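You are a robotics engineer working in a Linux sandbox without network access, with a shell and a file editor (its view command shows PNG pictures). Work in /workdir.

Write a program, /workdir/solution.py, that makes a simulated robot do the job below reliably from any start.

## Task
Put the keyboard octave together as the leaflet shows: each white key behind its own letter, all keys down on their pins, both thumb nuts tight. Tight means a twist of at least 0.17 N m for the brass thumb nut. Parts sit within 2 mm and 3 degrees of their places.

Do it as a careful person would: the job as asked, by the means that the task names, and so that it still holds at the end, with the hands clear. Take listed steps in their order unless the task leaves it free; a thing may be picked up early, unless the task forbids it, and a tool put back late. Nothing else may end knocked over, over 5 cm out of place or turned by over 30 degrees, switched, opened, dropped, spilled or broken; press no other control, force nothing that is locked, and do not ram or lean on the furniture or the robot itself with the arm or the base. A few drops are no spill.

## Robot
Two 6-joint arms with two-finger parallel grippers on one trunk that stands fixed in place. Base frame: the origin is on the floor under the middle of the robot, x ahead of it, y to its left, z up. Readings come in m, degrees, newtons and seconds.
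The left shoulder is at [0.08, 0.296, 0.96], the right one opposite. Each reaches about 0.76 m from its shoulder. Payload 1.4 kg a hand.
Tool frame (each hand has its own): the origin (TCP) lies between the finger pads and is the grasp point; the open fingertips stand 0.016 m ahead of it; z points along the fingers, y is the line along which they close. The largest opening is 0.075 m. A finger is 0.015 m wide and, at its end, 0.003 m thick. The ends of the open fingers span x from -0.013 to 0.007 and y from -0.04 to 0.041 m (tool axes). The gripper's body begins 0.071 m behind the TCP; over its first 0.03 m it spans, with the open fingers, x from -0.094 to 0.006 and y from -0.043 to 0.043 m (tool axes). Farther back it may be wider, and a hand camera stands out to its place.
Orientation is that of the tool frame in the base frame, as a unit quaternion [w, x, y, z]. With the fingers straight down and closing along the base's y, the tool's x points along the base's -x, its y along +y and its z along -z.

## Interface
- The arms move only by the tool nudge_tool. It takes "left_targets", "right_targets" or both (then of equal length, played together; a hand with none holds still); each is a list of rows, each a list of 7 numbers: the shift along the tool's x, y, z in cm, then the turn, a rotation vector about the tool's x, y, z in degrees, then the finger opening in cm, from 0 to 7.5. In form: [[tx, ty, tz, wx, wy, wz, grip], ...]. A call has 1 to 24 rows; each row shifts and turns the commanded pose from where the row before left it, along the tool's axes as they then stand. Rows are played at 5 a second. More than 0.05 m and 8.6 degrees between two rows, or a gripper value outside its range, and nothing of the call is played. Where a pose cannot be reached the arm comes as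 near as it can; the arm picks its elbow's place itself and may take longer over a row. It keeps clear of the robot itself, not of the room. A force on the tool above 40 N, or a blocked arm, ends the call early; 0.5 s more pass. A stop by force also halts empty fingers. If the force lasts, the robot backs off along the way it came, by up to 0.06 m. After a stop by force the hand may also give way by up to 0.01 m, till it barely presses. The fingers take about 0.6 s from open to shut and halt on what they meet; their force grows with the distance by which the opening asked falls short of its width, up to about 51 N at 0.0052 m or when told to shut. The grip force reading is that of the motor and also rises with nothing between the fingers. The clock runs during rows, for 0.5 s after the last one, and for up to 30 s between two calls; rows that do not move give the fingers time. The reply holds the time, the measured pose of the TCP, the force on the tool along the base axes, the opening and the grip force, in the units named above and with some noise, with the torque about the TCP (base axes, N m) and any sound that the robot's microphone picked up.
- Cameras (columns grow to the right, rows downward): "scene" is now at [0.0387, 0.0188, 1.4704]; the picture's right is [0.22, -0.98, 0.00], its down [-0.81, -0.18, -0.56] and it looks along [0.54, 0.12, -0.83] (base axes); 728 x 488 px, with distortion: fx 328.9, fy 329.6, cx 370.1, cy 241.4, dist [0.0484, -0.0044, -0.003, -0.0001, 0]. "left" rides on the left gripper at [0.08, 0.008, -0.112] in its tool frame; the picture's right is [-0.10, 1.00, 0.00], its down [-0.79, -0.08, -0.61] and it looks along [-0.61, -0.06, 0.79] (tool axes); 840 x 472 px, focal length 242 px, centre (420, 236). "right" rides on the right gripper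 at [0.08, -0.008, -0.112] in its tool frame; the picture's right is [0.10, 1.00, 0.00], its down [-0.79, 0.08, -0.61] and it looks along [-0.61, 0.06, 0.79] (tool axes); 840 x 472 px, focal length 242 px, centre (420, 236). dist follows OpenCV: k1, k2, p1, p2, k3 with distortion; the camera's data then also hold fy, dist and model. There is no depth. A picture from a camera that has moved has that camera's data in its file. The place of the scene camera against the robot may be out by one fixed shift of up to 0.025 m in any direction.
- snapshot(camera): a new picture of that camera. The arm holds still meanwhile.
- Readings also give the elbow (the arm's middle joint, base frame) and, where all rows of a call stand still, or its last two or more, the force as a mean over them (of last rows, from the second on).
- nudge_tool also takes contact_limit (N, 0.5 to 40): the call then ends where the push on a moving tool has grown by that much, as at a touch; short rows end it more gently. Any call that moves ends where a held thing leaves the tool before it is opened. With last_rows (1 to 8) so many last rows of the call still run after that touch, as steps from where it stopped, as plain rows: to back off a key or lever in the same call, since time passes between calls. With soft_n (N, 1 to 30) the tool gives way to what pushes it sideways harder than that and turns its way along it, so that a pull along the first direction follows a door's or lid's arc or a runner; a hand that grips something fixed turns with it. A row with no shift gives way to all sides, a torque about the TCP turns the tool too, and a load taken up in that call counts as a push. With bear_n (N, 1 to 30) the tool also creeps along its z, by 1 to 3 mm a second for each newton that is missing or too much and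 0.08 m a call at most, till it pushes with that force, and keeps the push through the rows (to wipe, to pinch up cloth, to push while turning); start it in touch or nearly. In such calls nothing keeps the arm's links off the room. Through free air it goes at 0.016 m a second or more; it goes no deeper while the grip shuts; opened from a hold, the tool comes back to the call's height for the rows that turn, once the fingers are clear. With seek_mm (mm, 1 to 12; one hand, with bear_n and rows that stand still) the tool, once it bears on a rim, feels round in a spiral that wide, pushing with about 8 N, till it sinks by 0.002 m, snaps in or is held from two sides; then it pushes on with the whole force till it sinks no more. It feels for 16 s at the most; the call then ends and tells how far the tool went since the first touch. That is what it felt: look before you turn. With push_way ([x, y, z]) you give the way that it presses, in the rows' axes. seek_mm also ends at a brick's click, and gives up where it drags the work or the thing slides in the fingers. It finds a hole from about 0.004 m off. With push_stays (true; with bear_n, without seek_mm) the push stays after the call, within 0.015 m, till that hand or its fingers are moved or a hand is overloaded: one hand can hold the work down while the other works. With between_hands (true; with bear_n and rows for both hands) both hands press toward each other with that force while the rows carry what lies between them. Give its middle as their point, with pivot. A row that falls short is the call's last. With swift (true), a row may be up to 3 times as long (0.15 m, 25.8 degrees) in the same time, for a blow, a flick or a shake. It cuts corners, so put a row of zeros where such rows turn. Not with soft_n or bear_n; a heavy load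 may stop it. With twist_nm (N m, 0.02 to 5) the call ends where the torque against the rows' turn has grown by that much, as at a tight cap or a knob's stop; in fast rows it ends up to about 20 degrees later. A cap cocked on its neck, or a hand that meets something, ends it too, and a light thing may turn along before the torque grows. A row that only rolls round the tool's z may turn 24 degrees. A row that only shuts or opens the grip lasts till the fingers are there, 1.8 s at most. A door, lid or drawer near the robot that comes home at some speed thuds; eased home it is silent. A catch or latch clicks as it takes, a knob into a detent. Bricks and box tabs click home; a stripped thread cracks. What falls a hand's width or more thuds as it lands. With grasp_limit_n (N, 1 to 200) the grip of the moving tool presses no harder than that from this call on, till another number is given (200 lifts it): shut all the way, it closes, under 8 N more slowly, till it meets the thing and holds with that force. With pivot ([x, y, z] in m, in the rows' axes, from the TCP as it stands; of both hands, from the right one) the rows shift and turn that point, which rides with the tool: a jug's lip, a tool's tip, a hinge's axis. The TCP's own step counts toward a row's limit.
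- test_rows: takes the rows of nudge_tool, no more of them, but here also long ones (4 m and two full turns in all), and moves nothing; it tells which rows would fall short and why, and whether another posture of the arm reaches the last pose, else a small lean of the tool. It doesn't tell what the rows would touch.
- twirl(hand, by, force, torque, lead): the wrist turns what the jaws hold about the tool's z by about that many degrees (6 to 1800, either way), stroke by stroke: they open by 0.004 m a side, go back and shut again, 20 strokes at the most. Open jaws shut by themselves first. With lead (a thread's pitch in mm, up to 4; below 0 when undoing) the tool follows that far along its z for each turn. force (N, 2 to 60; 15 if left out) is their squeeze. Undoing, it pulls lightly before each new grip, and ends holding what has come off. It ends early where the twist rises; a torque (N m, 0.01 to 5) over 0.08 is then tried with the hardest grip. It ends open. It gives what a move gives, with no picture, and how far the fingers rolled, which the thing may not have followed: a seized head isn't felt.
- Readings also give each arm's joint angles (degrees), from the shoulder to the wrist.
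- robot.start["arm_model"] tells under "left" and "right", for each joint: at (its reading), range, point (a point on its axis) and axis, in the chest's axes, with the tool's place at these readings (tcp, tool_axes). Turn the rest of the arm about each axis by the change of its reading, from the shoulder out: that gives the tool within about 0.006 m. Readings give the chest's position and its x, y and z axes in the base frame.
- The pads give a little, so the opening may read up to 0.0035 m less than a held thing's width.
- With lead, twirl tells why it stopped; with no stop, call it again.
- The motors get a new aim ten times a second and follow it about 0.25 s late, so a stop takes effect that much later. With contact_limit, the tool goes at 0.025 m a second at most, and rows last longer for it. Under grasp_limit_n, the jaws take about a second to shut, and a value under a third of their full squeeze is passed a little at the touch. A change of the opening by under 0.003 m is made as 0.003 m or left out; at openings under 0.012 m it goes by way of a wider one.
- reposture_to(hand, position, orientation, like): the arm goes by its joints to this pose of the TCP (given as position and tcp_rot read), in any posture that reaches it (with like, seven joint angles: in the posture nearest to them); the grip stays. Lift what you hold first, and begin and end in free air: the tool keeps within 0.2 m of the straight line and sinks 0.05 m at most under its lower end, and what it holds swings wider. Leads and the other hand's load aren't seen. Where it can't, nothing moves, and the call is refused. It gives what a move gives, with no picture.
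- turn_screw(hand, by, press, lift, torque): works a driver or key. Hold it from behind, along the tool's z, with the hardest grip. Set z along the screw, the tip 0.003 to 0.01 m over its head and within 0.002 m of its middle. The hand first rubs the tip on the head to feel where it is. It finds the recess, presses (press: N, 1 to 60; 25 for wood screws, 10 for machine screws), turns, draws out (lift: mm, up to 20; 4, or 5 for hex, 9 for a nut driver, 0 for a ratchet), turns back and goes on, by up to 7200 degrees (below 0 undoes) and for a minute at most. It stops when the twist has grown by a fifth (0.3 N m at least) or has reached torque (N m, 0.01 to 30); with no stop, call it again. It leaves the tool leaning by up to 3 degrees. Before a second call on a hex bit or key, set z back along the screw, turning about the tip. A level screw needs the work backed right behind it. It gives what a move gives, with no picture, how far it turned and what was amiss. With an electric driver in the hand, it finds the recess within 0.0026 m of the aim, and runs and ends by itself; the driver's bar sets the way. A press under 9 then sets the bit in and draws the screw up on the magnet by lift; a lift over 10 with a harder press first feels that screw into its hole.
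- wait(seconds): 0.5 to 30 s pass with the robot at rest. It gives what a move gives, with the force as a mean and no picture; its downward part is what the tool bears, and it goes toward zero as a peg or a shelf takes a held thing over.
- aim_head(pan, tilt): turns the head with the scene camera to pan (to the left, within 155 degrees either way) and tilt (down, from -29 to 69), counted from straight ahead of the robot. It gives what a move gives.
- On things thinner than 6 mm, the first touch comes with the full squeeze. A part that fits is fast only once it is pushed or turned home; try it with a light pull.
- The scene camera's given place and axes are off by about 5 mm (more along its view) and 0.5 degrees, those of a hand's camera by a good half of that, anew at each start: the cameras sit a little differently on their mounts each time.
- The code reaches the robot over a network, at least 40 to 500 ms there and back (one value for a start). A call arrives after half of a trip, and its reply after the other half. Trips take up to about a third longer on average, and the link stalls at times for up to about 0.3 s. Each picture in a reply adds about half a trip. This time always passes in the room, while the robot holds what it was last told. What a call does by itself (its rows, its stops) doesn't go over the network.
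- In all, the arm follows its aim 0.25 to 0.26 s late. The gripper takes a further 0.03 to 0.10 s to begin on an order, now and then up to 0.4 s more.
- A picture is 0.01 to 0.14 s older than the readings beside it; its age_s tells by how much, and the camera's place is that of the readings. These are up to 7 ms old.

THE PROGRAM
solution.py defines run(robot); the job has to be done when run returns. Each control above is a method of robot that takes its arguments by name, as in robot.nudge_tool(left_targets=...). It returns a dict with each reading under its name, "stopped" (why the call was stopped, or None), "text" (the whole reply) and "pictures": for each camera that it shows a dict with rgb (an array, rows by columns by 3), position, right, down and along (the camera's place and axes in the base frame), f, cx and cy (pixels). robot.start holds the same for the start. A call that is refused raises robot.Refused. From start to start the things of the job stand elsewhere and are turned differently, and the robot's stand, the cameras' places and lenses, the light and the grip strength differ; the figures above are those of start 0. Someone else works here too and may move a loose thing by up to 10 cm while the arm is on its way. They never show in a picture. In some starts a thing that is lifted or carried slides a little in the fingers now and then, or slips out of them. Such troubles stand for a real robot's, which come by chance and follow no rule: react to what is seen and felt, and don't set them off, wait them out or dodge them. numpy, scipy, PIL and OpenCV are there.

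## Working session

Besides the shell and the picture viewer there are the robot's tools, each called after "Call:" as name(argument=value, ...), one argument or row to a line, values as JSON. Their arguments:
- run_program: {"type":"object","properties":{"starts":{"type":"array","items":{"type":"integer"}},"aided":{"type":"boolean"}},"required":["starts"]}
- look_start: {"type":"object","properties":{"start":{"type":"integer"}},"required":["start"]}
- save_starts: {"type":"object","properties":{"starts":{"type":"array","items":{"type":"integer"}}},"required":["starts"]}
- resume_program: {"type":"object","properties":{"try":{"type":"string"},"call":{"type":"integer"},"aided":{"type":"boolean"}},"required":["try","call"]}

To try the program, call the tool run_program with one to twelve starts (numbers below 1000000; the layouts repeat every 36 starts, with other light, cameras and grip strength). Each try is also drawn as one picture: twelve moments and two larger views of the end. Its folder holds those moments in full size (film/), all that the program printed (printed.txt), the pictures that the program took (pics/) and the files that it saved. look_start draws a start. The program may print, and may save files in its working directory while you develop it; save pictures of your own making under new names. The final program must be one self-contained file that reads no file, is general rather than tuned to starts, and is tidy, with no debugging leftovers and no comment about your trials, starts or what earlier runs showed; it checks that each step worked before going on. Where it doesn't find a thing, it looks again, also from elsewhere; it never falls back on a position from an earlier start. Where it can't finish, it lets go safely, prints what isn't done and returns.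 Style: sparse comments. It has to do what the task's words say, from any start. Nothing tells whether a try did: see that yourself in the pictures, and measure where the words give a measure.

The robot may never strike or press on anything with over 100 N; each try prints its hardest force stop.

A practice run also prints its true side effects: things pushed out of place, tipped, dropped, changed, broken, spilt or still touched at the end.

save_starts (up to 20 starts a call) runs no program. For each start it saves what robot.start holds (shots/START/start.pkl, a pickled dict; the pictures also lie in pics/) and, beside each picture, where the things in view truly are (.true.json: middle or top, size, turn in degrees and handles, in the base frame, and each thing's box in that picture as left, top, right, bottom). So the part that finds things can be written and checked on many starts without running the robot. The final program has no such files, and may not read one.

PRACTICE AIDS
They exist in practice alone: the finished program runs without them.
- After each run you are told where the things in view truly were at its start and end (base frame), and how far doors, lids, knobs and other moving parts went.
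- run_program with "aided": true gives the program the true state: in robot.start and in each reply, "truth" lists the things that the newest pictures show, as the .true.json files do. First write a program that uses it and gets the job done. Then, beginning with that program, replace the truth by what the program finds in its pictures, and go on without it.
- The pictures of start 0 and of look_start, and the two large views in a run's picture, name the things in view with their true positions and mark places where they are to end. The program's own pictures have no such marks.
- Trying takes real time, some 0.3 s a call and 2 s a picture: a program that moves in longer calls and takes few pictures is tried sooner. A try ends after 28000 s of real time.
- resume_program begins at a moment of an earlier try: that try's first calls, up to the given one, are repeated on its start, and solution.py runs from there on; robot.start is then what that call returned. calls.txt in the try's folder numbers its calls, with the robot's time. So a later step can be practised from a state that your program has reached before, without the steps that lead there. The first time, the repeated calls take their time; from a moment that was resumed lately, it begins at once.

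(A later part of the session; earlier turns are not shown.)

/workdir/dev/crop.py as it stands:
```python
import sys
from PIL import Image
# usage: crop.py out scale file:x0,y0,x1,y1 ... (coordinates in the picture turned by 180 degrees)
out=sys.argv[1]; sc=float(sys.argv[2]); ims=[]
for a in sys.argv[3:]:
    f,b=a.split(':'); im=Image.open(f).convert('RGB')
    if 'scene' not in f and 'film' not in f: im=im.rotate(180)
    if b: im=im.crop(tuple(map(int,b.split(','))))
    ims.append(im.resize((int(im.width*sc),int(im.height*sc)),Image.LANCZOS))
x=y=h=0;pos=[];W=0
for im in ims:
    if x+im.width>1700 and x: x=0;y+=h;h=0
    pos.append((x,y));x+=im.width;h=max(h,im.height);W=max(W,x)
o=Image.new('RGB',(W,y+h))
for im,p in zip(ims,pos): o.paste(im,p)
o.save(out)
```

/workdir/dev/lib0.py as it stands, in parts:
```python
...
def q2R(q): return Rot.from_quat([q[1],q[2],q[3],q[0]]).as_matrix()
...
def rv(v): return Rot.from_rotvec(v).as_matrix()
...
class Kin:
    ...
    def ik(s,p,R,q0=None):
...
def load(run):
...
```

```bash
cd /workdir; cat > /tmp/t.py <<'EOF'
import sys; sys.path.insert(0,'/workdir/dev')
from lib0 import *
np.set_printoptions(suppress=True,linewidth=200,precision=2)
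lg=load(5); st=lg[0][2]
k=Kin(st['arm_model']['left'],np.array(st['chest position']))
cp=np.array(st['left_position']); cR=q2R(st['left_tcp_rot'])
for name,kw,r,tag in lg[1:]:
    if name=='nudge_tool' and 'left_targets' in kw:
        for row in kw['left_targets']:
            cp=cp+cR@np.array(row[:3])/100; cR=cR@rv(np.radians(row[3:6]))
        q=np.array(r['left_joint angles'])[J]
        qc,_=k.ik(cp,cR,q); qm,_=k.ik(np.array(r['left_position']),q2R(r['left_tcp_rot']),q)
        if tag in('j1','j3'): print(r['t'],qc,q,qm,r['left_position'],r['left_force'])
EOF
python3 /tmp/t.py
```

```text
32.0 [23.59 38.02 84.7  53.7  92.   23.51] [23.3 37.1 85.3 54.1 91.6 23.3] [23.33 37.14 85.28 54.04 91.66 23.39] [0.4158, 0.1328, 0.8472] [-7.0, 4.3, -1.0]
33.1 [23.59 39.02 84.7  53.7  92.   23.51] [23.4 37.9 85.2 54.1 91.6 23.3] [23.4  37.98 85.16 54.16 91.55 23.35] [0.4141, 0.1327, 0.8423] [-4.7, 2.7, 0.2]
34.1 [23.59 40.02 84.7  53.7  92.   23.51] [23.4 38.9 85.2 54.2 91.6 23.3] [23.41 38.97 85.15 54.19 91.6  23.27] [0.4121, 0.1337, 0.8359] [-5.8, 2.6, 0.1]
35.1 [23.59 40.12 84.7  53.7  92.   23.51] [23.4 39.2 85.1 54.2 91.6 23.3] [23.44 39.23 85.09 54.26 91.62 23.3 ] [0.4116, 0.1337, 0.8345] [-6.8, 2.9, -0.9]
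36.0 [23.59 40.22 84.7  53.7  92.   23.51] [23.4 39.2 85.2 54.2 91.6 23.3] [23.44 39.23 85.09 54.26 91.62 23.3 ] [0.4116, 0.1337, 0.8345] [-4.5, 1.9, 1.4]
37.0 [23.59 40.32 84.7  53.7  92.   23.51] [23.4 39.2 85.1 54.2 91.6 23.3] [23.44 39.25 85.06 54.27 91.62 23.3 ] [0.4117, 0.1337, 0.8345] [-4.0, 2.5, 0.9]
38.0 [23.59 40.42 84.7  53.7  92.   23.51] [23.5 39.2 85.1 54.2 91.6 23.3] [23.46 39.25 85.09 54.24 91.62 23.32] [0.4116, 0.1336, 0.8344] [-4.3, 3.5, 1.1]
38.9 [23.59 40.52 84.7  53.7  92.   23.51] [23.5 39.2 85.1 54.2 91.6 23.3] [23.46 39.27 85.04 54.26 91.62 23.32] [0.4117, 0.1335, 0.8344] [-4.3, 2.5, 0.7]
40.0 [23.59 40.22 84.7  53.7  92.   23.51] [23.5 39.2 85.1 54.2 91.6 23.3] [23.47 39.3  84.99 54.28 91.62 23.33] [0.4118, 0.1334, 0.8344] [-6.7, 3.5, 0.4]
40.9 [23.59 39.92 84.7  53.7  92.   23.51] [23.5 39.2 85.1 54.1 91.6 23.3] [23.47 39.3  84.99 54.29 91.62 23.33] [0.4118, 0.1334, 0.8344] [-0.9, 2.4, 0.0]
41.9 [23.59 39.62 84.7  53.7  92.   23.51] [23.5 39.2 85.1 54.2 91.6 23.3] [23.46 39.32 84.96 54.3  91.62 23.32] [0.4119, 0.1334, 0.8344] [-3.1, 1.3, 0.1]
42.9 [23.59 39.32 84.7  53.7  92.   23.51] [23.5 39.2 85.1 54.2 91.6 23.3] [23.48 39.23 85.07 54.17 91.66 23.34] [0.412, 0.1334, 0.8345] [-3.3, 1.6, -0.1]
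43.8 [23.59 39.02 84.7  53.7  92.   23.51] [23.5 39.2 85.1 54.1 91.6 23.3] [23.48 39.26 85.02 54.19 91.67 23.34] [0.4121, 0.1333, 0.8345] [-2.5, 1.7, -0.2]
44.9 [23.59 38.52 84.7  53.7  92.   23.51] [23.5 39.2 85.1 54.1 91.6 23.3] [23.46 39.13 85.2  53.99 91.6  23.31] [0.4122, 0.1333, 0.8346] [0.7, 1.0, -0.9]
45.8 [23.59 38.02 84.7  53.7  92.   23.51] [23.4 39.1 85.2 54.  91.6 23.3] [23.46 39.15 85.14 54.03 91.6  23.32] [0.4123, 0.1332, 0.8347] [3.4, -1.2, -1.2]
46.9 [23.59 37.52 84.7  53.7  92.   23.51] [23.4 39.1 85.1 54.1 91.6 23.3] [23.43 39.19 85.04 54.08 91.6  23.29] [0.4126, 0.1333, 0.8348] [-0.4, -0.5, -1.6]
47.9 [23.59 37.02 84.7  53.7  92.   23.51] [23.5 38.9 85.1 54.  91.6 23.3] [23.45 38.95 85.16 53.96 91.59 23.3 ] [0.4129, 0.133, 0.8359] [-0.3, 0.1, -2.6]
49.0 [23.59 36.52 84.7  53.7  92.   23.51] [23.3 38.1 85.1 54.  91.6 23.3] [23.36 38.12 85.2  53.88 91.59 23.32] [0.4149, 0.1328, 0.8411] [2.6, -0.7, -2.1]
50.0 [23.59 36.02 84.7  53.7  92.   23.51] [23.5 37.8 85.1 53.9 91.6 23.4] [23.47 37.79 85.18 53.87 91.62 23.3 ] [0.4154, 0.1319, 0.8433] [0.7, 0.0, -3.2]
51.0 [23.59 35.02 84.7  53.7  92.   23.51] [23.4 36.6 85.2 53.9 91.6 23.3] [23.46 36.55 85.28 53.73 91.56 23.4 ] [0.4176, 0.1307, 0.851] [1.8, 0.6, -1.3]
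52.0 [23.59 34.02 84.7  53.7  92.   23.51] [23.5 35.2 85.2 53.7 91.6 23.3] [23.44 35.32 85.19 53.8  91.59 23.36] [0.4199, 0.13, 0.8594] [2.3, -0.2, -1.5]
52.9 [23.59 33.92 84.7  53.7  92.   23.51] [23.4 35.2 85.2 53.8 91.6 23.3] [23.43 35.35 85.11 53.85 91.59 23.35] [0.4201, 0.13, 0.8595] [2.4, -0.4, -2.3]
53.9 [23.59 33.82 84.7  53.7  92.   23.51] [23.4 35.2 85.2 53.8 91.6 23.3] [23.41 35.21 85.33 53.64 91.53 23.32] [0.4201, 0.13, 0.8596] [1.0, -0.6, -1.7]
54.9 [23.59 35.02 84.7  53.7  92.   23.51] [23.5 35.3 85.1 53.8 91.6 23.3] [23.44 35.36 85.09 53.87 91.59 23.36] [0.4201, 0.1299, 0.8596] [-1.1, 0.8, -1.0]
55.9 [23.59 36.02 84.7  53.7  92.   23.51] [23.5 35.3 85.  53.9 91.6 23.3] [23.45 35.37 85.07 53.88 91.59 23.37] [0.4201, 0.1298, 0.8596] [-5.6, 2.2, -0.1]
56.9 [23.59 37.02 84.7  53.7  92.   23.51] [23.5 36.3 85.  54.  91.6 23.3] [23.45 36.24 85.11 53.84 91.58 23.27] [0.4186, 0.1305, 0.8537] [-6.3, 3.5, -0.6]
83.8 [23.59 37.02 84.7  55.2  92.   23.51] [23.5 36.4 84.1 54.2 91.6 23.3] [23.52 36.4  84.16 54.17 91.67 23.33] [0.4218, 0.1288, 0.8564] [2.0, -0.8, 2.1]
84.9 [23.59 37.02 84.7  56.7  92.   23.51] [23.5 36.4 84.2 55.7 91.6 23.3] [23.51 36.45 84.3  55.57 91.6  23.22] [0.4155, 0.1315, 0.8561] [1.1, -1.7, 1.4]
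85.9 [23.59 37.02 84.7  58.2  92.   23.51] [23.5 36.4 84.2 57.3 91.7 23.3] [23.53 36.41 84.33 57.22 91.64 23.26] [0.409, 0.1343, 0.857] [1.0, 0.0, 0.7]
87.0 [23.59 37.02 84.7  58.35 92.   23.51] [23.6 36.4 84.5 57.3 91.7 23.5] [23.59 36.51 84.38 57.34 91.65 23.44] [0.408, 0.1342, 0.8563] [1.8, -0.8, 2.9]
88.0 [23.59 37.02 84.7  58.5  92.   23.51] [23.6 36.5 84.4 57.6 91.7 23.5] [23.59 36.57 84.34 57.71 91.73 23.45] [0.4067, 0.135, 0.8562] [-0.5, 0.8, 0.6]
88.9 [23.59 37.02 84.7  58.65 92.   23.51] [23.6 36.5 84.5 57.7 91.7 23.5] [23.59 36.48 84.5  57.65 91.73 23.44] [0.4063, 0.1352, 0.8562] [0.8, 0.3, 1.1]
89.9 [23.59 37.02 84.7  58.8  92.   23.51] [23.5 36.5 84.5 57.7 91.7 23.5] [23.5  36.37 84.68 57.57 91.73 23.47] [0.4061, 0.1359, 0.8562] [2.2, -1.7, 1.0]
90.8 [23.59 37.02 84.7  58.95 92.   23.51] [23.4 36.5 84.5 57.9 91.7 23.4] [23.48 36.5  84.5  57.88 91.74 23.45] [0.4057, 0.1363, 0.8562] [1.8, -0.6, 0.9]
91.9 [23.59 37.02 84.7  58.5  92.   23.51] [23.5 36.5 84.5 57.9 91.7 23.5] [23.49 36.49 84.52 57.87 91.74 23.47] [0.4056, 0.1362, 0.8562] [-1.0, 1.2, 0.8]
92.8 [23.59 37.02 84.7  58.05 92.   23.51] [23.5 36.5 84.5 57.9 91.7 23.5] [23.51 36.48 84.55 57.85 91.74 23.49] [0.4055, 0.1361, 0.8561] [2.2, -1.0, 0.8]
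93.8 [23.59 37.02 84.7  57.6  92.   23.51] [23.5 36.5 84.5 57.9 91.7 23.5] [23.52 36.51 84.5  57.86 91.74 23.5 ] [0.4056, 0.136, 0.8561] [-2.8, 0.1, 1.3]
94.8 [23.59 37.02 84.7  57.15 92.   23.51] [23.6 36.5 84.5 57.9 91.7 23.5] [23.6  36.55 84.54 57.8  91.74 23.47] [0.4054, 0.1355, 0.8557] [-1.1, 0.5, 1.5]
95.7 [23.59 37.02 84.7  56.7  92.   23.51] [23.5 36.5 84.5 57.4 91.7 23.5] [23.49 36.59 84.45 57.44 91.67 23.46] [0.4074, 0.1352, 0.8556] [-0.2, -0.2, 0.6]
96.8 [23.59 37.02 84.7  55.95 92.   23.51] [23.5 36.5 84.5 56.9 91.7 23.5] [23.49 36.59 84.42 56.95 91.64 23.45] [0.4094, 0.1343, 0.8554] [-0.8, 0.3, 1.6]
97.7 [23.59 37.02 84.7  55.2  92.   23.51] [23.5 36.5 84.6 55.4 91.6 23.5] [23.47 36.46 84.65 55.37 91.66 23.53] [0.4147, 0.1321, 0.8546] [2.8, -1.1, 2.2]
98.8 [23.59 37.02 84.7  54.45 92.   23.51] [23.5 36.5 84.5 55.  91.7 23.5] [23.53 36.5  84.62 54.84 91.64 23.47] [0.4166, 0.1308, 0.8542] [1.3, -0.6, 1.3]
99.8 [23.59 37.02 84.7  53.7  92.   23.51] [23.5 36.5 84.5 54.4 91.7 23.5] [23.48 36.52 84.59 54.34 91.61 23.53] [0.4188, 0.1301, 0.854] [-0.8, 0.4, 0.8]
100.8 [23.59 37.02 84.7  52.95 92.   23.51] [23.5 36.6 84.4 54.4 91.7 23.5] [23.51 36.53 84.57 54.25 91.66 23.56] [0.4192, 0.1298, 0.854] [-2.3, 1.2, 0.1]
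101.8 [23.59 37.02 84.7  52.2  92.   23.51] [23.5 36.5 84.6 53.  91.7 23.5] [23.52 36.48 84.59 52.89 91.64 23.55] [0.4244, 0.1274, 0.8538] [1.6, -1.2, 1.7]
102.8 [23.59 37.02 84.7  50.7  92.   23.51] [23.6 36.5 84.5 51.7 91.7 23.5] [23.62 36.55 84.53 51.64 91.68 23.51] [0.4292, 0.1247, 0.8533] [-2.2, 1.1, 1.8]
103.9 [23.59 37.02 84.7  49.2  92.   23.51] [23.6 36.5 84.5 50.4 91.7 23.6] [23.63 36.58 84.47 50.44 91.72 23.5 ] [0.4342, 0.1226, 0.8532] [-1.2, 2.5, 1.1]
104.8 [23.59 37.02 84.7  49.05 92.   23.51] [23.6 36.6 84.4 50.4 91.6 23.6] [23.55 36.6  84.43 50.4  91.61 23.54] [0.4346, 0.1227, 0.8532] [-2.8, 1.8, 0.8]
105.8 [23.59 37.02 84.7  48.9  92.   23.51] [23.6 36.6 84.4 50.4 91.6 23.6] [23.56 36.61 84.42 50.41 91.61 23.55] [0.4346, 0.1226, 0.8532] [-3.8, 2.2, 1.5]
106.8 [23.59 37.02 84.7  50.7  92.   23.51] [23.6 36.5 84.6 50.3 91.6 23.5] [23.53 36.55 84.54 50.34 91.61 23.52] [0.4344, 0.1229, 0.8531] [1.6, 0.1, 0.8]
107.8 [23.59 37.02 84.7  52.2  92.   23.51] [23.6 36.5 84.5 51.4 91.6 23.5] [23.55 36.56 84.56 51.35 91.66 23.55] [0.4304, 0.1247, 0.8531] [0.5, -0.2, 0.6]
108.8 [23.59 37.02 84.7  53.7  92.   23.51] [23.6 36.6 84.5 53.3 91.7 23.5] [23.59 36.54 84.54 53.29 91.71 23.5 ] [0.4229, 0.1278, 0.8537] [-2.6, 1.3, 0.3]
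```

```bash
cd /workdir; P=runs/004_start5/pics; python3 dev/crop.py /tmp/a.png 4 $P/022_left.png:210,160,630,460 $P/026_left.png:210,190,630,380
```

```text
(no output)
```

View /tmp/a.png

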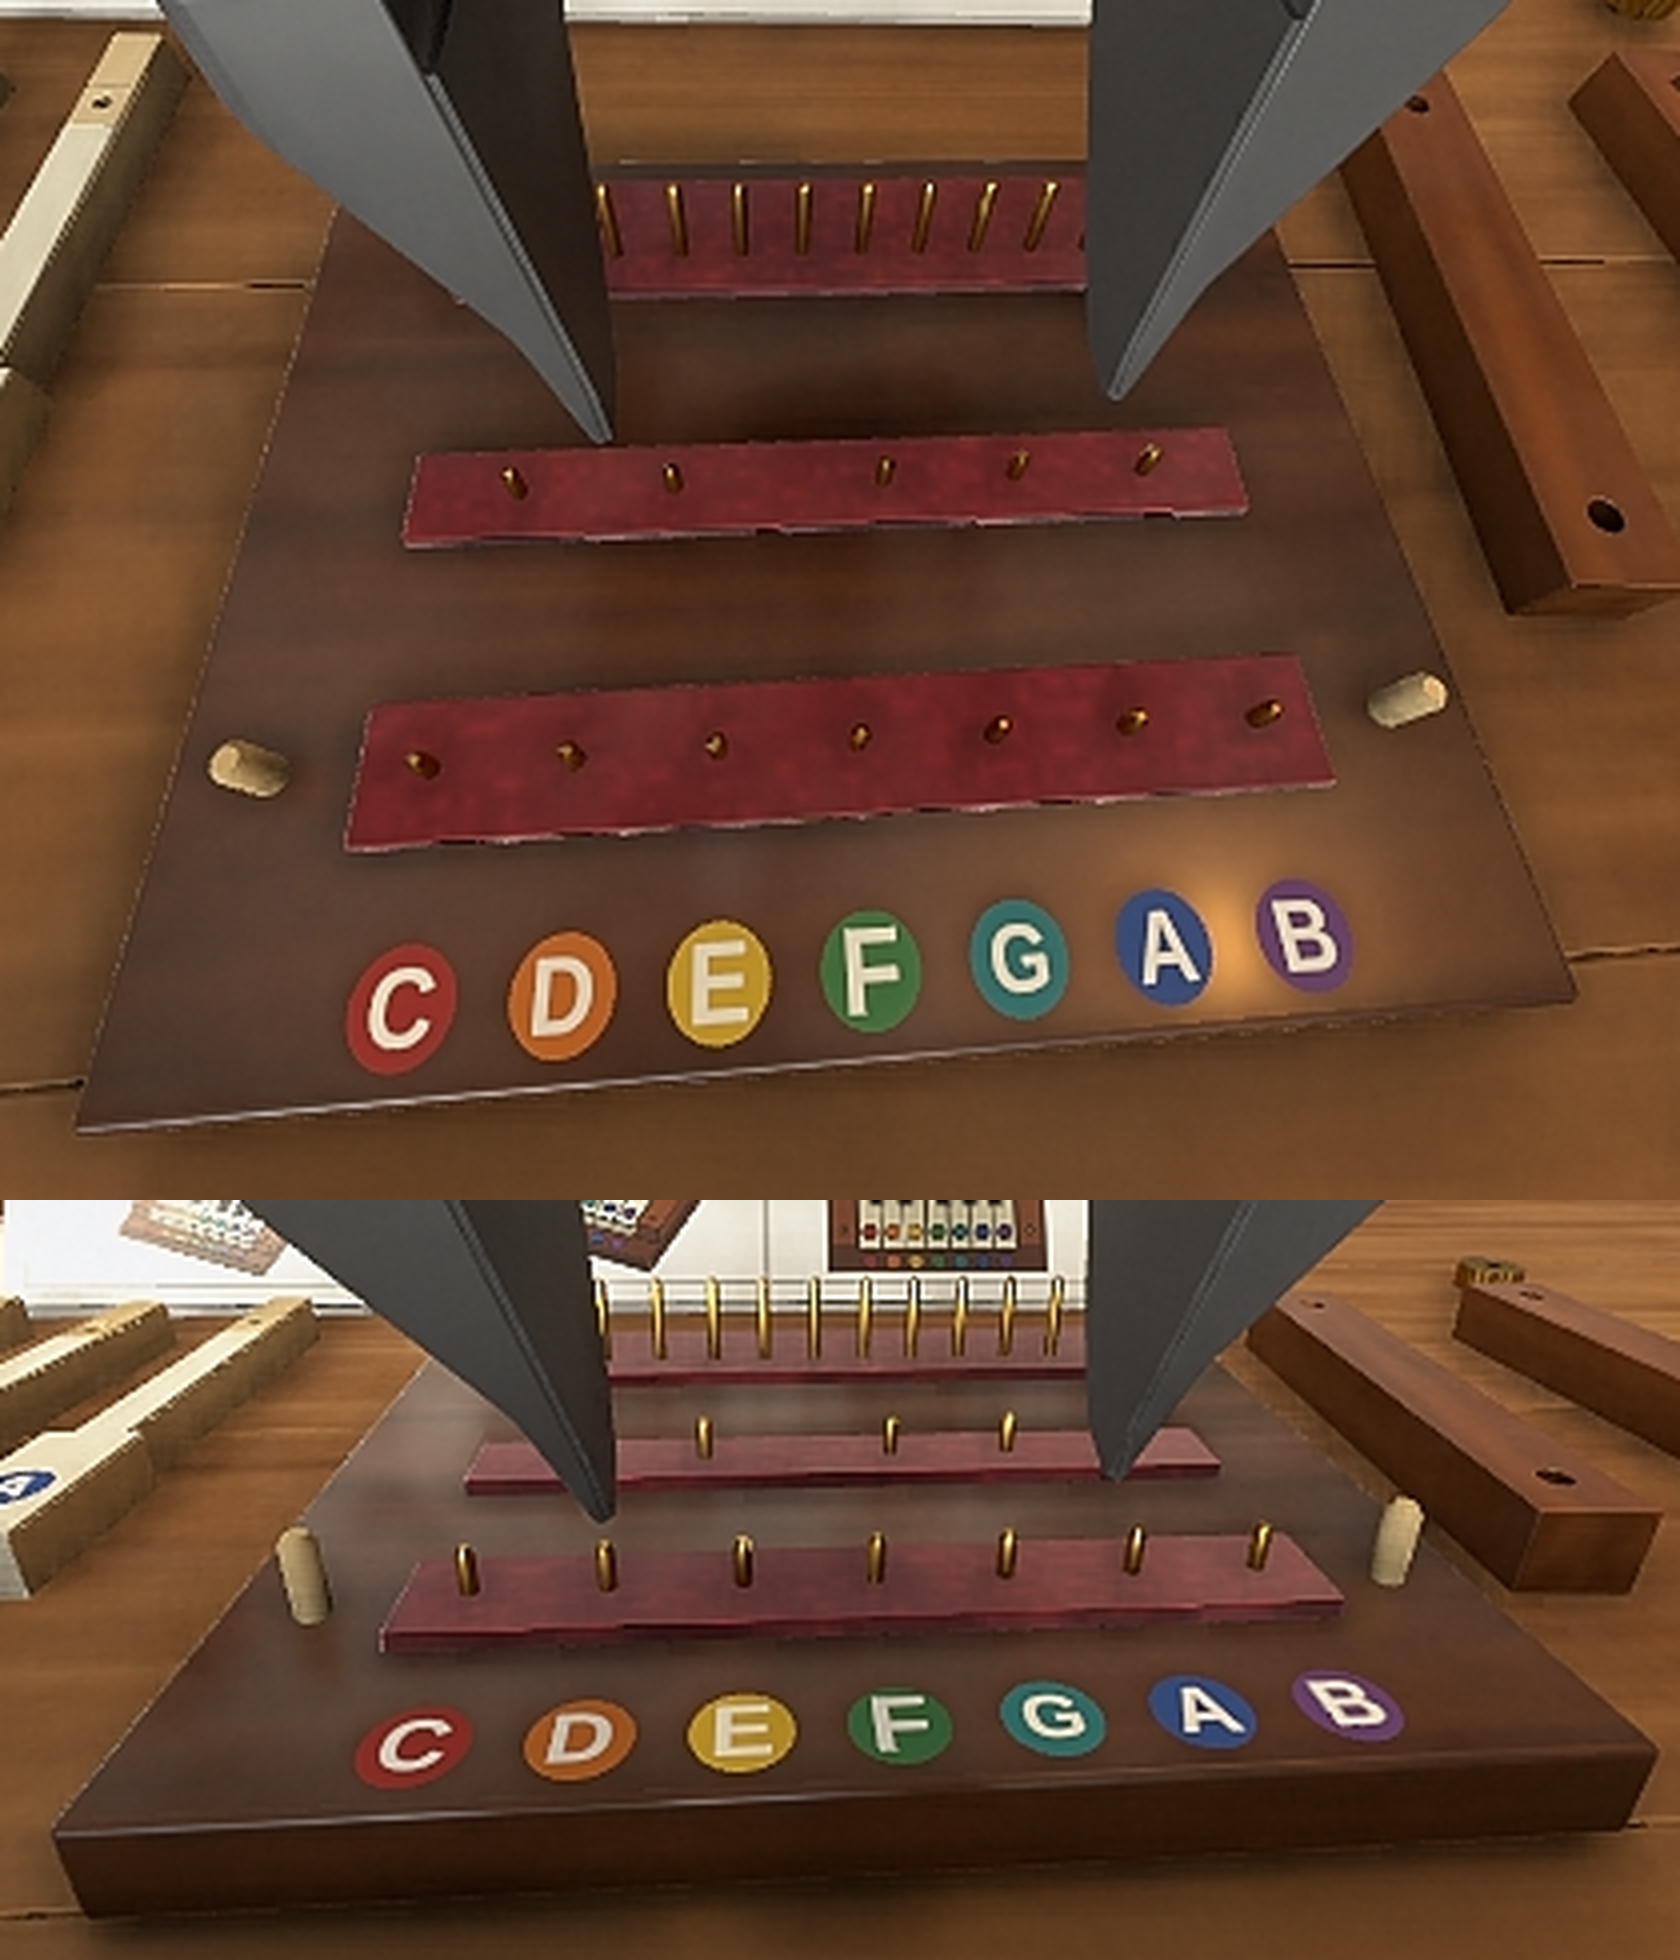

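```bash
cd /workdir; cat > dev/ba0.py <<'EOF'
import sys,json; sys.path.insert(0,'/workdir/dev')
from lib0 import *
from scipy.optimize import least_squares
np.set_printoptions(suppress=True,linewidth=200,precision=2)
P0=dict(a=90.5,h=16,xd=-80,pw=23.5,ft=2,fw=82,f0=-58,f1=-38,m0=-5,m1=10,r0=45,r1=80,xp=-48,xm=3,xr=58,pr=13.7,hp=8,hr=18,xw=-48,yw=98,hw=14,xs=75,ys=98,hs=50)
def pts(p):
    h=p['h'];z=h+p['ft'];a=p['a'];fw=p['fw']
    d={'FL':(-a,114,h),'FR':(-a,-114,h),'BL':(a,114,h),'BR':(a,-114,h),'FL0':(-a,114,0),'FR0':(-a,-114,0)}
    for n in('f0','f1','m0','m1','r0','r1'): d[n+'L']=(p[n],fw,z); d[n+'R']=(p[n],-fw,z)
    d['f0L0']=(p['f0'],fw,h)
    for i in range(7):
        y=(3-i)*p['pw']; d['d%d'%i]=(p['xd'],y,h); d['p%d'%i]=(p['xp'],y,z); d['pt%d'%i]=(p['xp'],y,z+p['hp'])
    for i in range(12):
        y=(5.5-i)*p['pr']; d['r%d'%i]=(p['xr'],y,z); d['rt%d'%i]=(p['xr'],y,z+p['hr']); d['m%d'%i]=(p['xm'],y,z); d['mt%d'%i]=(p['xm'],y,z+p['hp'])
    for n,s in(('L',1),('R',-1)):
        d['w'+n]=(p['xw'],s*p['yw'],h); d['wt'+n]=(p['xw'],s*p['yw'],h+p['hw']); d['s'+n]=(p['xs'],s*p['ys'],h); d['st'+n]=(p['xs'],s*p['ys'],h+p['hs'])
    return d
obs={'022':((210,160),{'FL':(76,1133),'FR':(1577,997),'d0':(401,1008),'d1':(562,996),'d2':(719,983),'d3':(871,971),'d4':(1019,959),'d5':(1164,947),'d6':(1304,935),'f0L':(345,847),'f0R':(1336,780),'f1L':(371,707),'f1R':(1297,654),'m0L':(403,544),'m0R':(1248,509),'m1L':(418,456),'m1R':(1228,428),'p0':(428,768),'p6':(1257,717),'m1':(518,490),'m10':(1143,467),'m3':(674,485),'m6':(884,477),'wL':(268,777),'wtL':(232,762),'wR':(1388,707),'wtR':(1432,690),'r2':(680,250),'rt2':(672,184),'r8':(1035,243),'rt8':(1051,182)}),
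'026':((210,190-300),{'FL':(53,1833),'FR':(1659,1750),'FL0':(88,1917),'FR0':(1622,1830),'d0':(413,1746),'d3':(899,1725),'d6':(1348,1705),'f0L':(382,1632),'f0L0':(385,1650),'f0R':(1343,1600),'f1L':(418,1565),'m0L':(466,1481),'m0R':(1220,1462),'p0':(470,1590),'pt0':(463,1544),'p6':(1257,1565),'pt6':(1266,1523),'wL':(312,1615),'wtL':(296,1532),'wR':(1388,1578),'wtR':(1407,1500),'m3':(705,1453),'mt3':(703,1416),'r2':(660,1355),'rt2':(655,1278),'r8':(959,1353),'rt8':(962,1277)}),
'019':((270,210),{'BL':(158,270),'BR':(1040,241),'r0L':(247,400),'r0R':(990,370),'r1R':(945,261),'m0L':(178,686),'m0R':(1110,624),'m1L':(202,579),'m1R':(1068,531),'f1L':(122,902),'f1R':(1196,814),'f0R':(1278,991),'r0':(285,355),'rt0':(267,286),'r11':(950,330),'rt11':(975,262),'sL':(206,315),'stL':(158,172),'sR':(1008,286),'stR':(1066,150),'m1':(307,622),'mt1':(298,594),'m10':(986,580),'mt10':(996,555),'p0':(184,992),'p6':(1167,903),'pt6':(1187,880),'wR':(1320,886),'wtR':(1372,855)})}
# labels r0/r1/m0/m1 without L/R are pins
keys=list(P0)
cams={}
for k in obs:
    c=json.load(open(f'/workdir/runs/004_start5/pics/{k}_left.json')); cams[k]=(np.array(c['position'])*1000-[405,125,740],np.array([c['right'],c['down'],c['along']]).T)
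def res(x,show=False):
    d=pts(dict(zip(keys,x))); out=[]
    for i,(k,(o,ob)) in enumerate(obs.items()):
        e=x[len(keys)+6*i:][:6]; t=cams[k][0]+e[:3]; R=rv(e[3:])@cams[k][1]
        for n,uv in ob.items():
            q=R.T@(np.array(d[n])-t); r=242.1*q[:2]/q[2]+[420,236]-(np.array([840,472])-(np.array(o)+np.array(uv)/4)); out+=list(r)
            if show and np.abs(r).max()>0.8: print(k,n,r)
    return np.array(out)
s=least_squares(res,np.r_[list(P0.values()),np.zeros(18)],loss='soft_l1',f_scale=0.5)
print({k:round(float(v),1) for k,v in zip(keys,s.x)}); print(res(s.x,True).std()); e=s.x[len(keys):].reshape(3,6); print(e[:,:3],np.degrees(e[:,3:]))
EOF
python3 dev/ba0.py
```

```text
{'a': 90.6, 'h': 16.8, 'xd': -79.0, 'pw': 23.9, 'ft': 4.1, 'fw': 82.7, 'f0': -57.2, 'f1': -36.3, 'm0': -7.3, 'm1': 10.4, 'r0': 48.6, 'r1': 80.8, 'xp': -46.4, 'xm': 2.2, 'xr': 59.9, 'pr': 13.9, 'hp': 9.4, 'hr': 22.9, 'xw': -45.5, 'yw': 98.9, 'hw': 16.0, 'xs': 75.7, 'ys': 98.4, 'hs': 45.9}
022 m3 [2.44 0.01]
022 m6 [ 2.32 -0.1 ]
022 wtL [1.73 0.25]
022 wtR [-0.85 -0.04]
022 r2 [17.25  0.18]
022 rt2 [18.95  0.03]
022 r8 [15.93 -0.26]
022 rt8 [15.23  0.39]
026 FL [0.05 1.37]
026 f1L [-0.98  1.53]
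026 wL [-0.52  0.93]
026 wtR [-0.36 -1.12]
026 m3 [ 2.   -0.35]
026 mt3 [ 1.94 -0.16]
026 r8 [ 0.95 -0.05]
019 p0 [0.09 1.22]
019 pt6 [-1.01 -1.04]
2.5811089596072114
[[-50.43   5.26  -9.47]
 [-56.81   3.53  -1.49]
 [-56.91   6.22  -4.91]] [[-3.78 -2.75  2.23]
 [-4.49 -1.72  1.04]
 [-3.84 -2.92  1.62]]
```

```bash
cd /workdir; cat > /tmp/t.py <<'EOF'
import sys; sys.path.insert(0,'/workdir/dev')
from lib0 import *
np.set_printoptions(suppress=True,linewidth=200,precision=3)
for s in list(range(0,38,3)):
    d=pickle.load(open(f'/workdir/shots/{s}/start.pkl','rb'))
    o=[]
    for h in('left','right'):
        p=d['pictures'][h]; R=q2R(d[h+'_tcp_rot'])
        o.append((p['rgb'].shape[:2],p['f'],p['cx'],p.get('dist'),(R.T@(np.array(p['position'])-d[h+'_position'])*1000).round(1),R.T@p['along']))
    p=d['pictures']['scene']
    print(s,*o[0],*o[1][1:],'| scene',p['f'],np.round(p['position'],2),p.get('model'))
print(d['pictures']['scene'].keys())
from PIL import Image
W=Image.new('RGB',(420*4,236*5))
for i in range(20): W.paste(Image.open(f'/workdir/shots/{i+6}/pics/000_{["left","right"][i%2]}.png').rotate(180).crop((210,110,630,346)),((i%4)*420,(i//4)*236))
W.save('/tmp/a.png')
EOF
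python3 /tmp/t.py
```

```text
0 (472, 840) 242.1 420.0 None [  79.7    6.6 -111. ] [-0.61  -0.059  0.79 ] 242.1 420.0 None [  79.8   -7.7 -110.6] [-0.611  0.06   0.79 ] | scene 328.9 [0.04 0.02 1.47] radial
3 (472, 840) 242.1 420.0 None [  78.5    6.7 -110.6] [-0.608 -0.06   0.792] 242.1 420.0 None [  80.    -7.4 -110.3] [-0.609  0.06   0.791] | scene 319.4 [0.04 0.01 1.47] radial
6 (472, 840) 242.1 420.0 None [  81.6    7.2 -110.8] [-0.608 -0.06   0.791] 242.1 420.0 None [  79.8   -8.2 -110.7] [-0.607  0.059  0.793] | scene 304.0 [0.03 0.02 1.46] radial
9 (472, 840) 242.1 420.0 None [  78.8    8.9 -109.9] [-0.611 -0.062  0.789] 242.1 420.0 None [  80.1   -7.9 -110.7] [-0.61  0.06  0.79] | scene 310.4 [ 0.04 -0.    1.47] radial
12 (472, 840) 242.1 420.0 None [  78.8    8.3 -110.9] [-0.609 -0.06   0.791] 242.1 420.0 None [  80.1   -7.7 -110.5] [-0.609  0.059  0.791] | scene 307.6 [ 0.03 -0.    1.46] radial
15 (472, 840) 242.1 420.0 None [  79.5    6.3 -110.8] [-0.609 -0.061  0.791] 242.1 420.0 None [  80.    -7.7 -110.1] [-0.609  0.061  0.791] | scene 313.7 [0.02 0.02 1.46] radial
18 (472, 840) 242.1 420.0 None [  79.7    6.3 -111.1] [-0.609 -0.059  0.791] 242.1 420.0 None [  79.9   -7.9 -110.5] [-0.61   0.061  0.79 ] | scene 368.4 [0.03 0.01 1.46] radial
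21 (472, 840) 242.1 420.0 None [  79.8    9.4 -110.8] [-0.61  -0.061  0.79 ] 242.1 420.0 None [  80.2   -7.8 -110.5] [-0.609  0.057  0.791] | scene 307.6 [0.04 0.   1.47] radial
24 (472, 840) 242.1 420.0 None [  80.5    9.5 -110.7] [-0.61 -0.06  0.79] 242.1 420.0 None [  80.3   -8.2 -110.7] [-0.608  0.061  0.791] | scene 351.8 [0.03 0.01 1.46] radial
27 (472, 840) 242.1 420.0 None [  78.9    8.5 -111.1] [-0.611 -0.06   0.79 ] 242.1 420.0 None [  80.2   -7.8 -111. ] [-0.61   0.059  0.79 ] | scene 292.3 [ 0.04 -0.01  1.47] radial
30 (472, 840) 242.1 420.0 None [  79.9    6.1 -110.9] [-0.609 -0.06   0.791] 242.1 420.0 None [  79.9   -7.6 -110.6] [-0.61   0.06   0.791] | scene 365.8 [ 0.03 -0.    1.46] radial
33 (472, 840) 242.1 420.0 None [  79.     7.8 -110.9] [-0.609 -0.06   0.791] 242.1 420.0 None [  80.3   -8.  -111. ] [-0.607  0.06   0.792] | scene 356.8 [0.04 0.02 1.47] radial
36 (472, 840) 242.1 420.0 None [  80.9    7.1 -110.7] [-0.611 -0.059  0.789] 242.1 420.0 None [  79.9   -7.8 -110.8] [-0.609  0.061  0.791] | scene 300.8 [0.04 0.01 1.47] radial
dict_keys(['position', 'right', 'down', 'along', 'f', 'cx', 'cy', 'fy', 'dist', 'model', 'age_s', 'rgb'])
```

View /tmp/a.png

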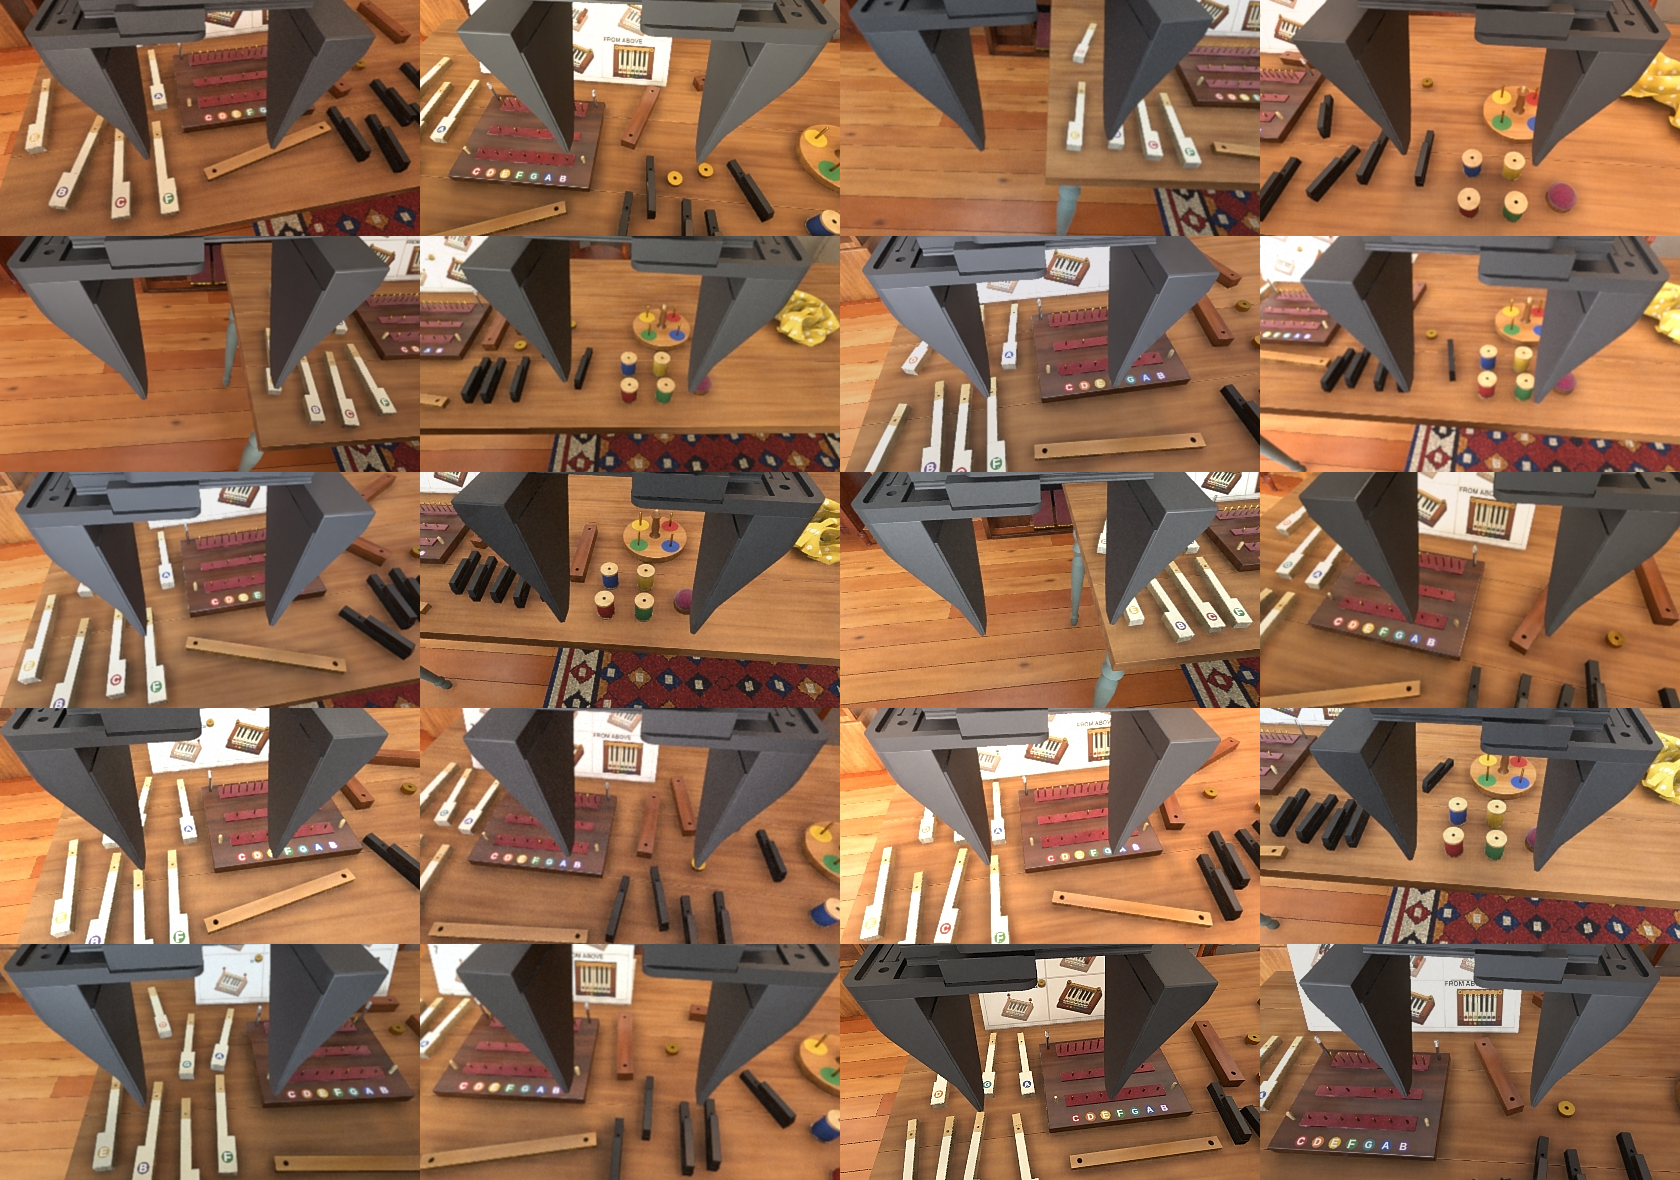

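```bash
cd /workdir; cat > /tmp/t.py <<'EOF'
import sys; sys.path.insert(0,'/workdir/dev')
from lib0 import *
np.set_printoptions(suppress=True,linewidth=200,precision=3)
lg=load(5); last=None;n=0
for name,kw,r,tag in lg:
    if 'left_position' in r: last=r
    if name=='snapshot' and (tag=='grip' or (tag=='views' and n%8==0)):
        p=r['pictures']['left']; R=q2R(last['left_tcp_rot'])
        print(tag,p['file'][-12:],last['left_opening'],(R.T@(np.array(p['position'])-last['left_position'])*1000).round(1),R.T@p['along'],R.T@p['right'],p['age_s'])
    n+= name=='snapshot'
EOF
python3 /tmp/t.py; P=runs/005_start5/pics; F=($(ls $P/*_left.png | tail -7)); python3 dev/crop.py /tmp/a.png 4 ${F[0]}:220,60,620,290 ${F[6]}:220,60,620,290
```

```text
views 255_left.png 0.0751 [  79.2    7.8 -110.1] [-0.612 -0.056  0.789] [-0.095  0.995 -0.003] 0.025
views 273_left.png 0.0751 [  78.9    8.  -110.8] [-0.61  -0.059  0.79 ] [-0.099  0.995 -0.002] 0.025
views 290_left.png 0.0751 [  78.3    7.9 -111.1] [-0.609 -0.058  0.791] [-0.097  0.995 -0.001] 0.038
views 308_left.png 0.0751 [  78.7    7.8 -111.7] [-0.608 -0.058  0.792] [-0.098  0.995 -0.002] 0.038
views 325_left.png 0.0751 [  79.1    8.2 -111. ] [-0.609 -0.057  0.791] [-0.097  0.995 -0.002] 0.014
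grip 332_left.png 0.0751 [  78.7    8.7 -110.3] [-0.61  -0.061  0.79 ] [-0.099  0.995 -0.   ] 0.034
grip 334_left.png 0.0599 [  78.7    8.8 -110.3] [-0.61  -0.061  0.79 ] [-0.101  0.995 -0.   ] 0.046
grip 336_left.png 0.045 [  78.7    8.5 -110.3] [-0.61 -0.06  0.79] [-0.099  0.995 -0.001] 0.024
grip 338_left.png 0.0301 [  78.8    8.6 -110.3] [-0.61  -0.061  0.79 ] [-0.1    0.995 -0.001] 0.025
grip 341_left.png 0.022 [  78.9    8.6 -110.4] [-0.61  -0.061  0.79 ] [-0.1    0.995 -0.001] 0.037
grip 343_left.png 0.0121 [  78.9    8.5 -110.3] [-0.61 -0.06  0.79] [-0.1    0.995 -0.001] 0.015
grip 345_left.png 0.0 [  78.9    8.5 -110.3] [-0.61 -0.06  0.79] [-0.1    0.995 -0.001] 0.027
```

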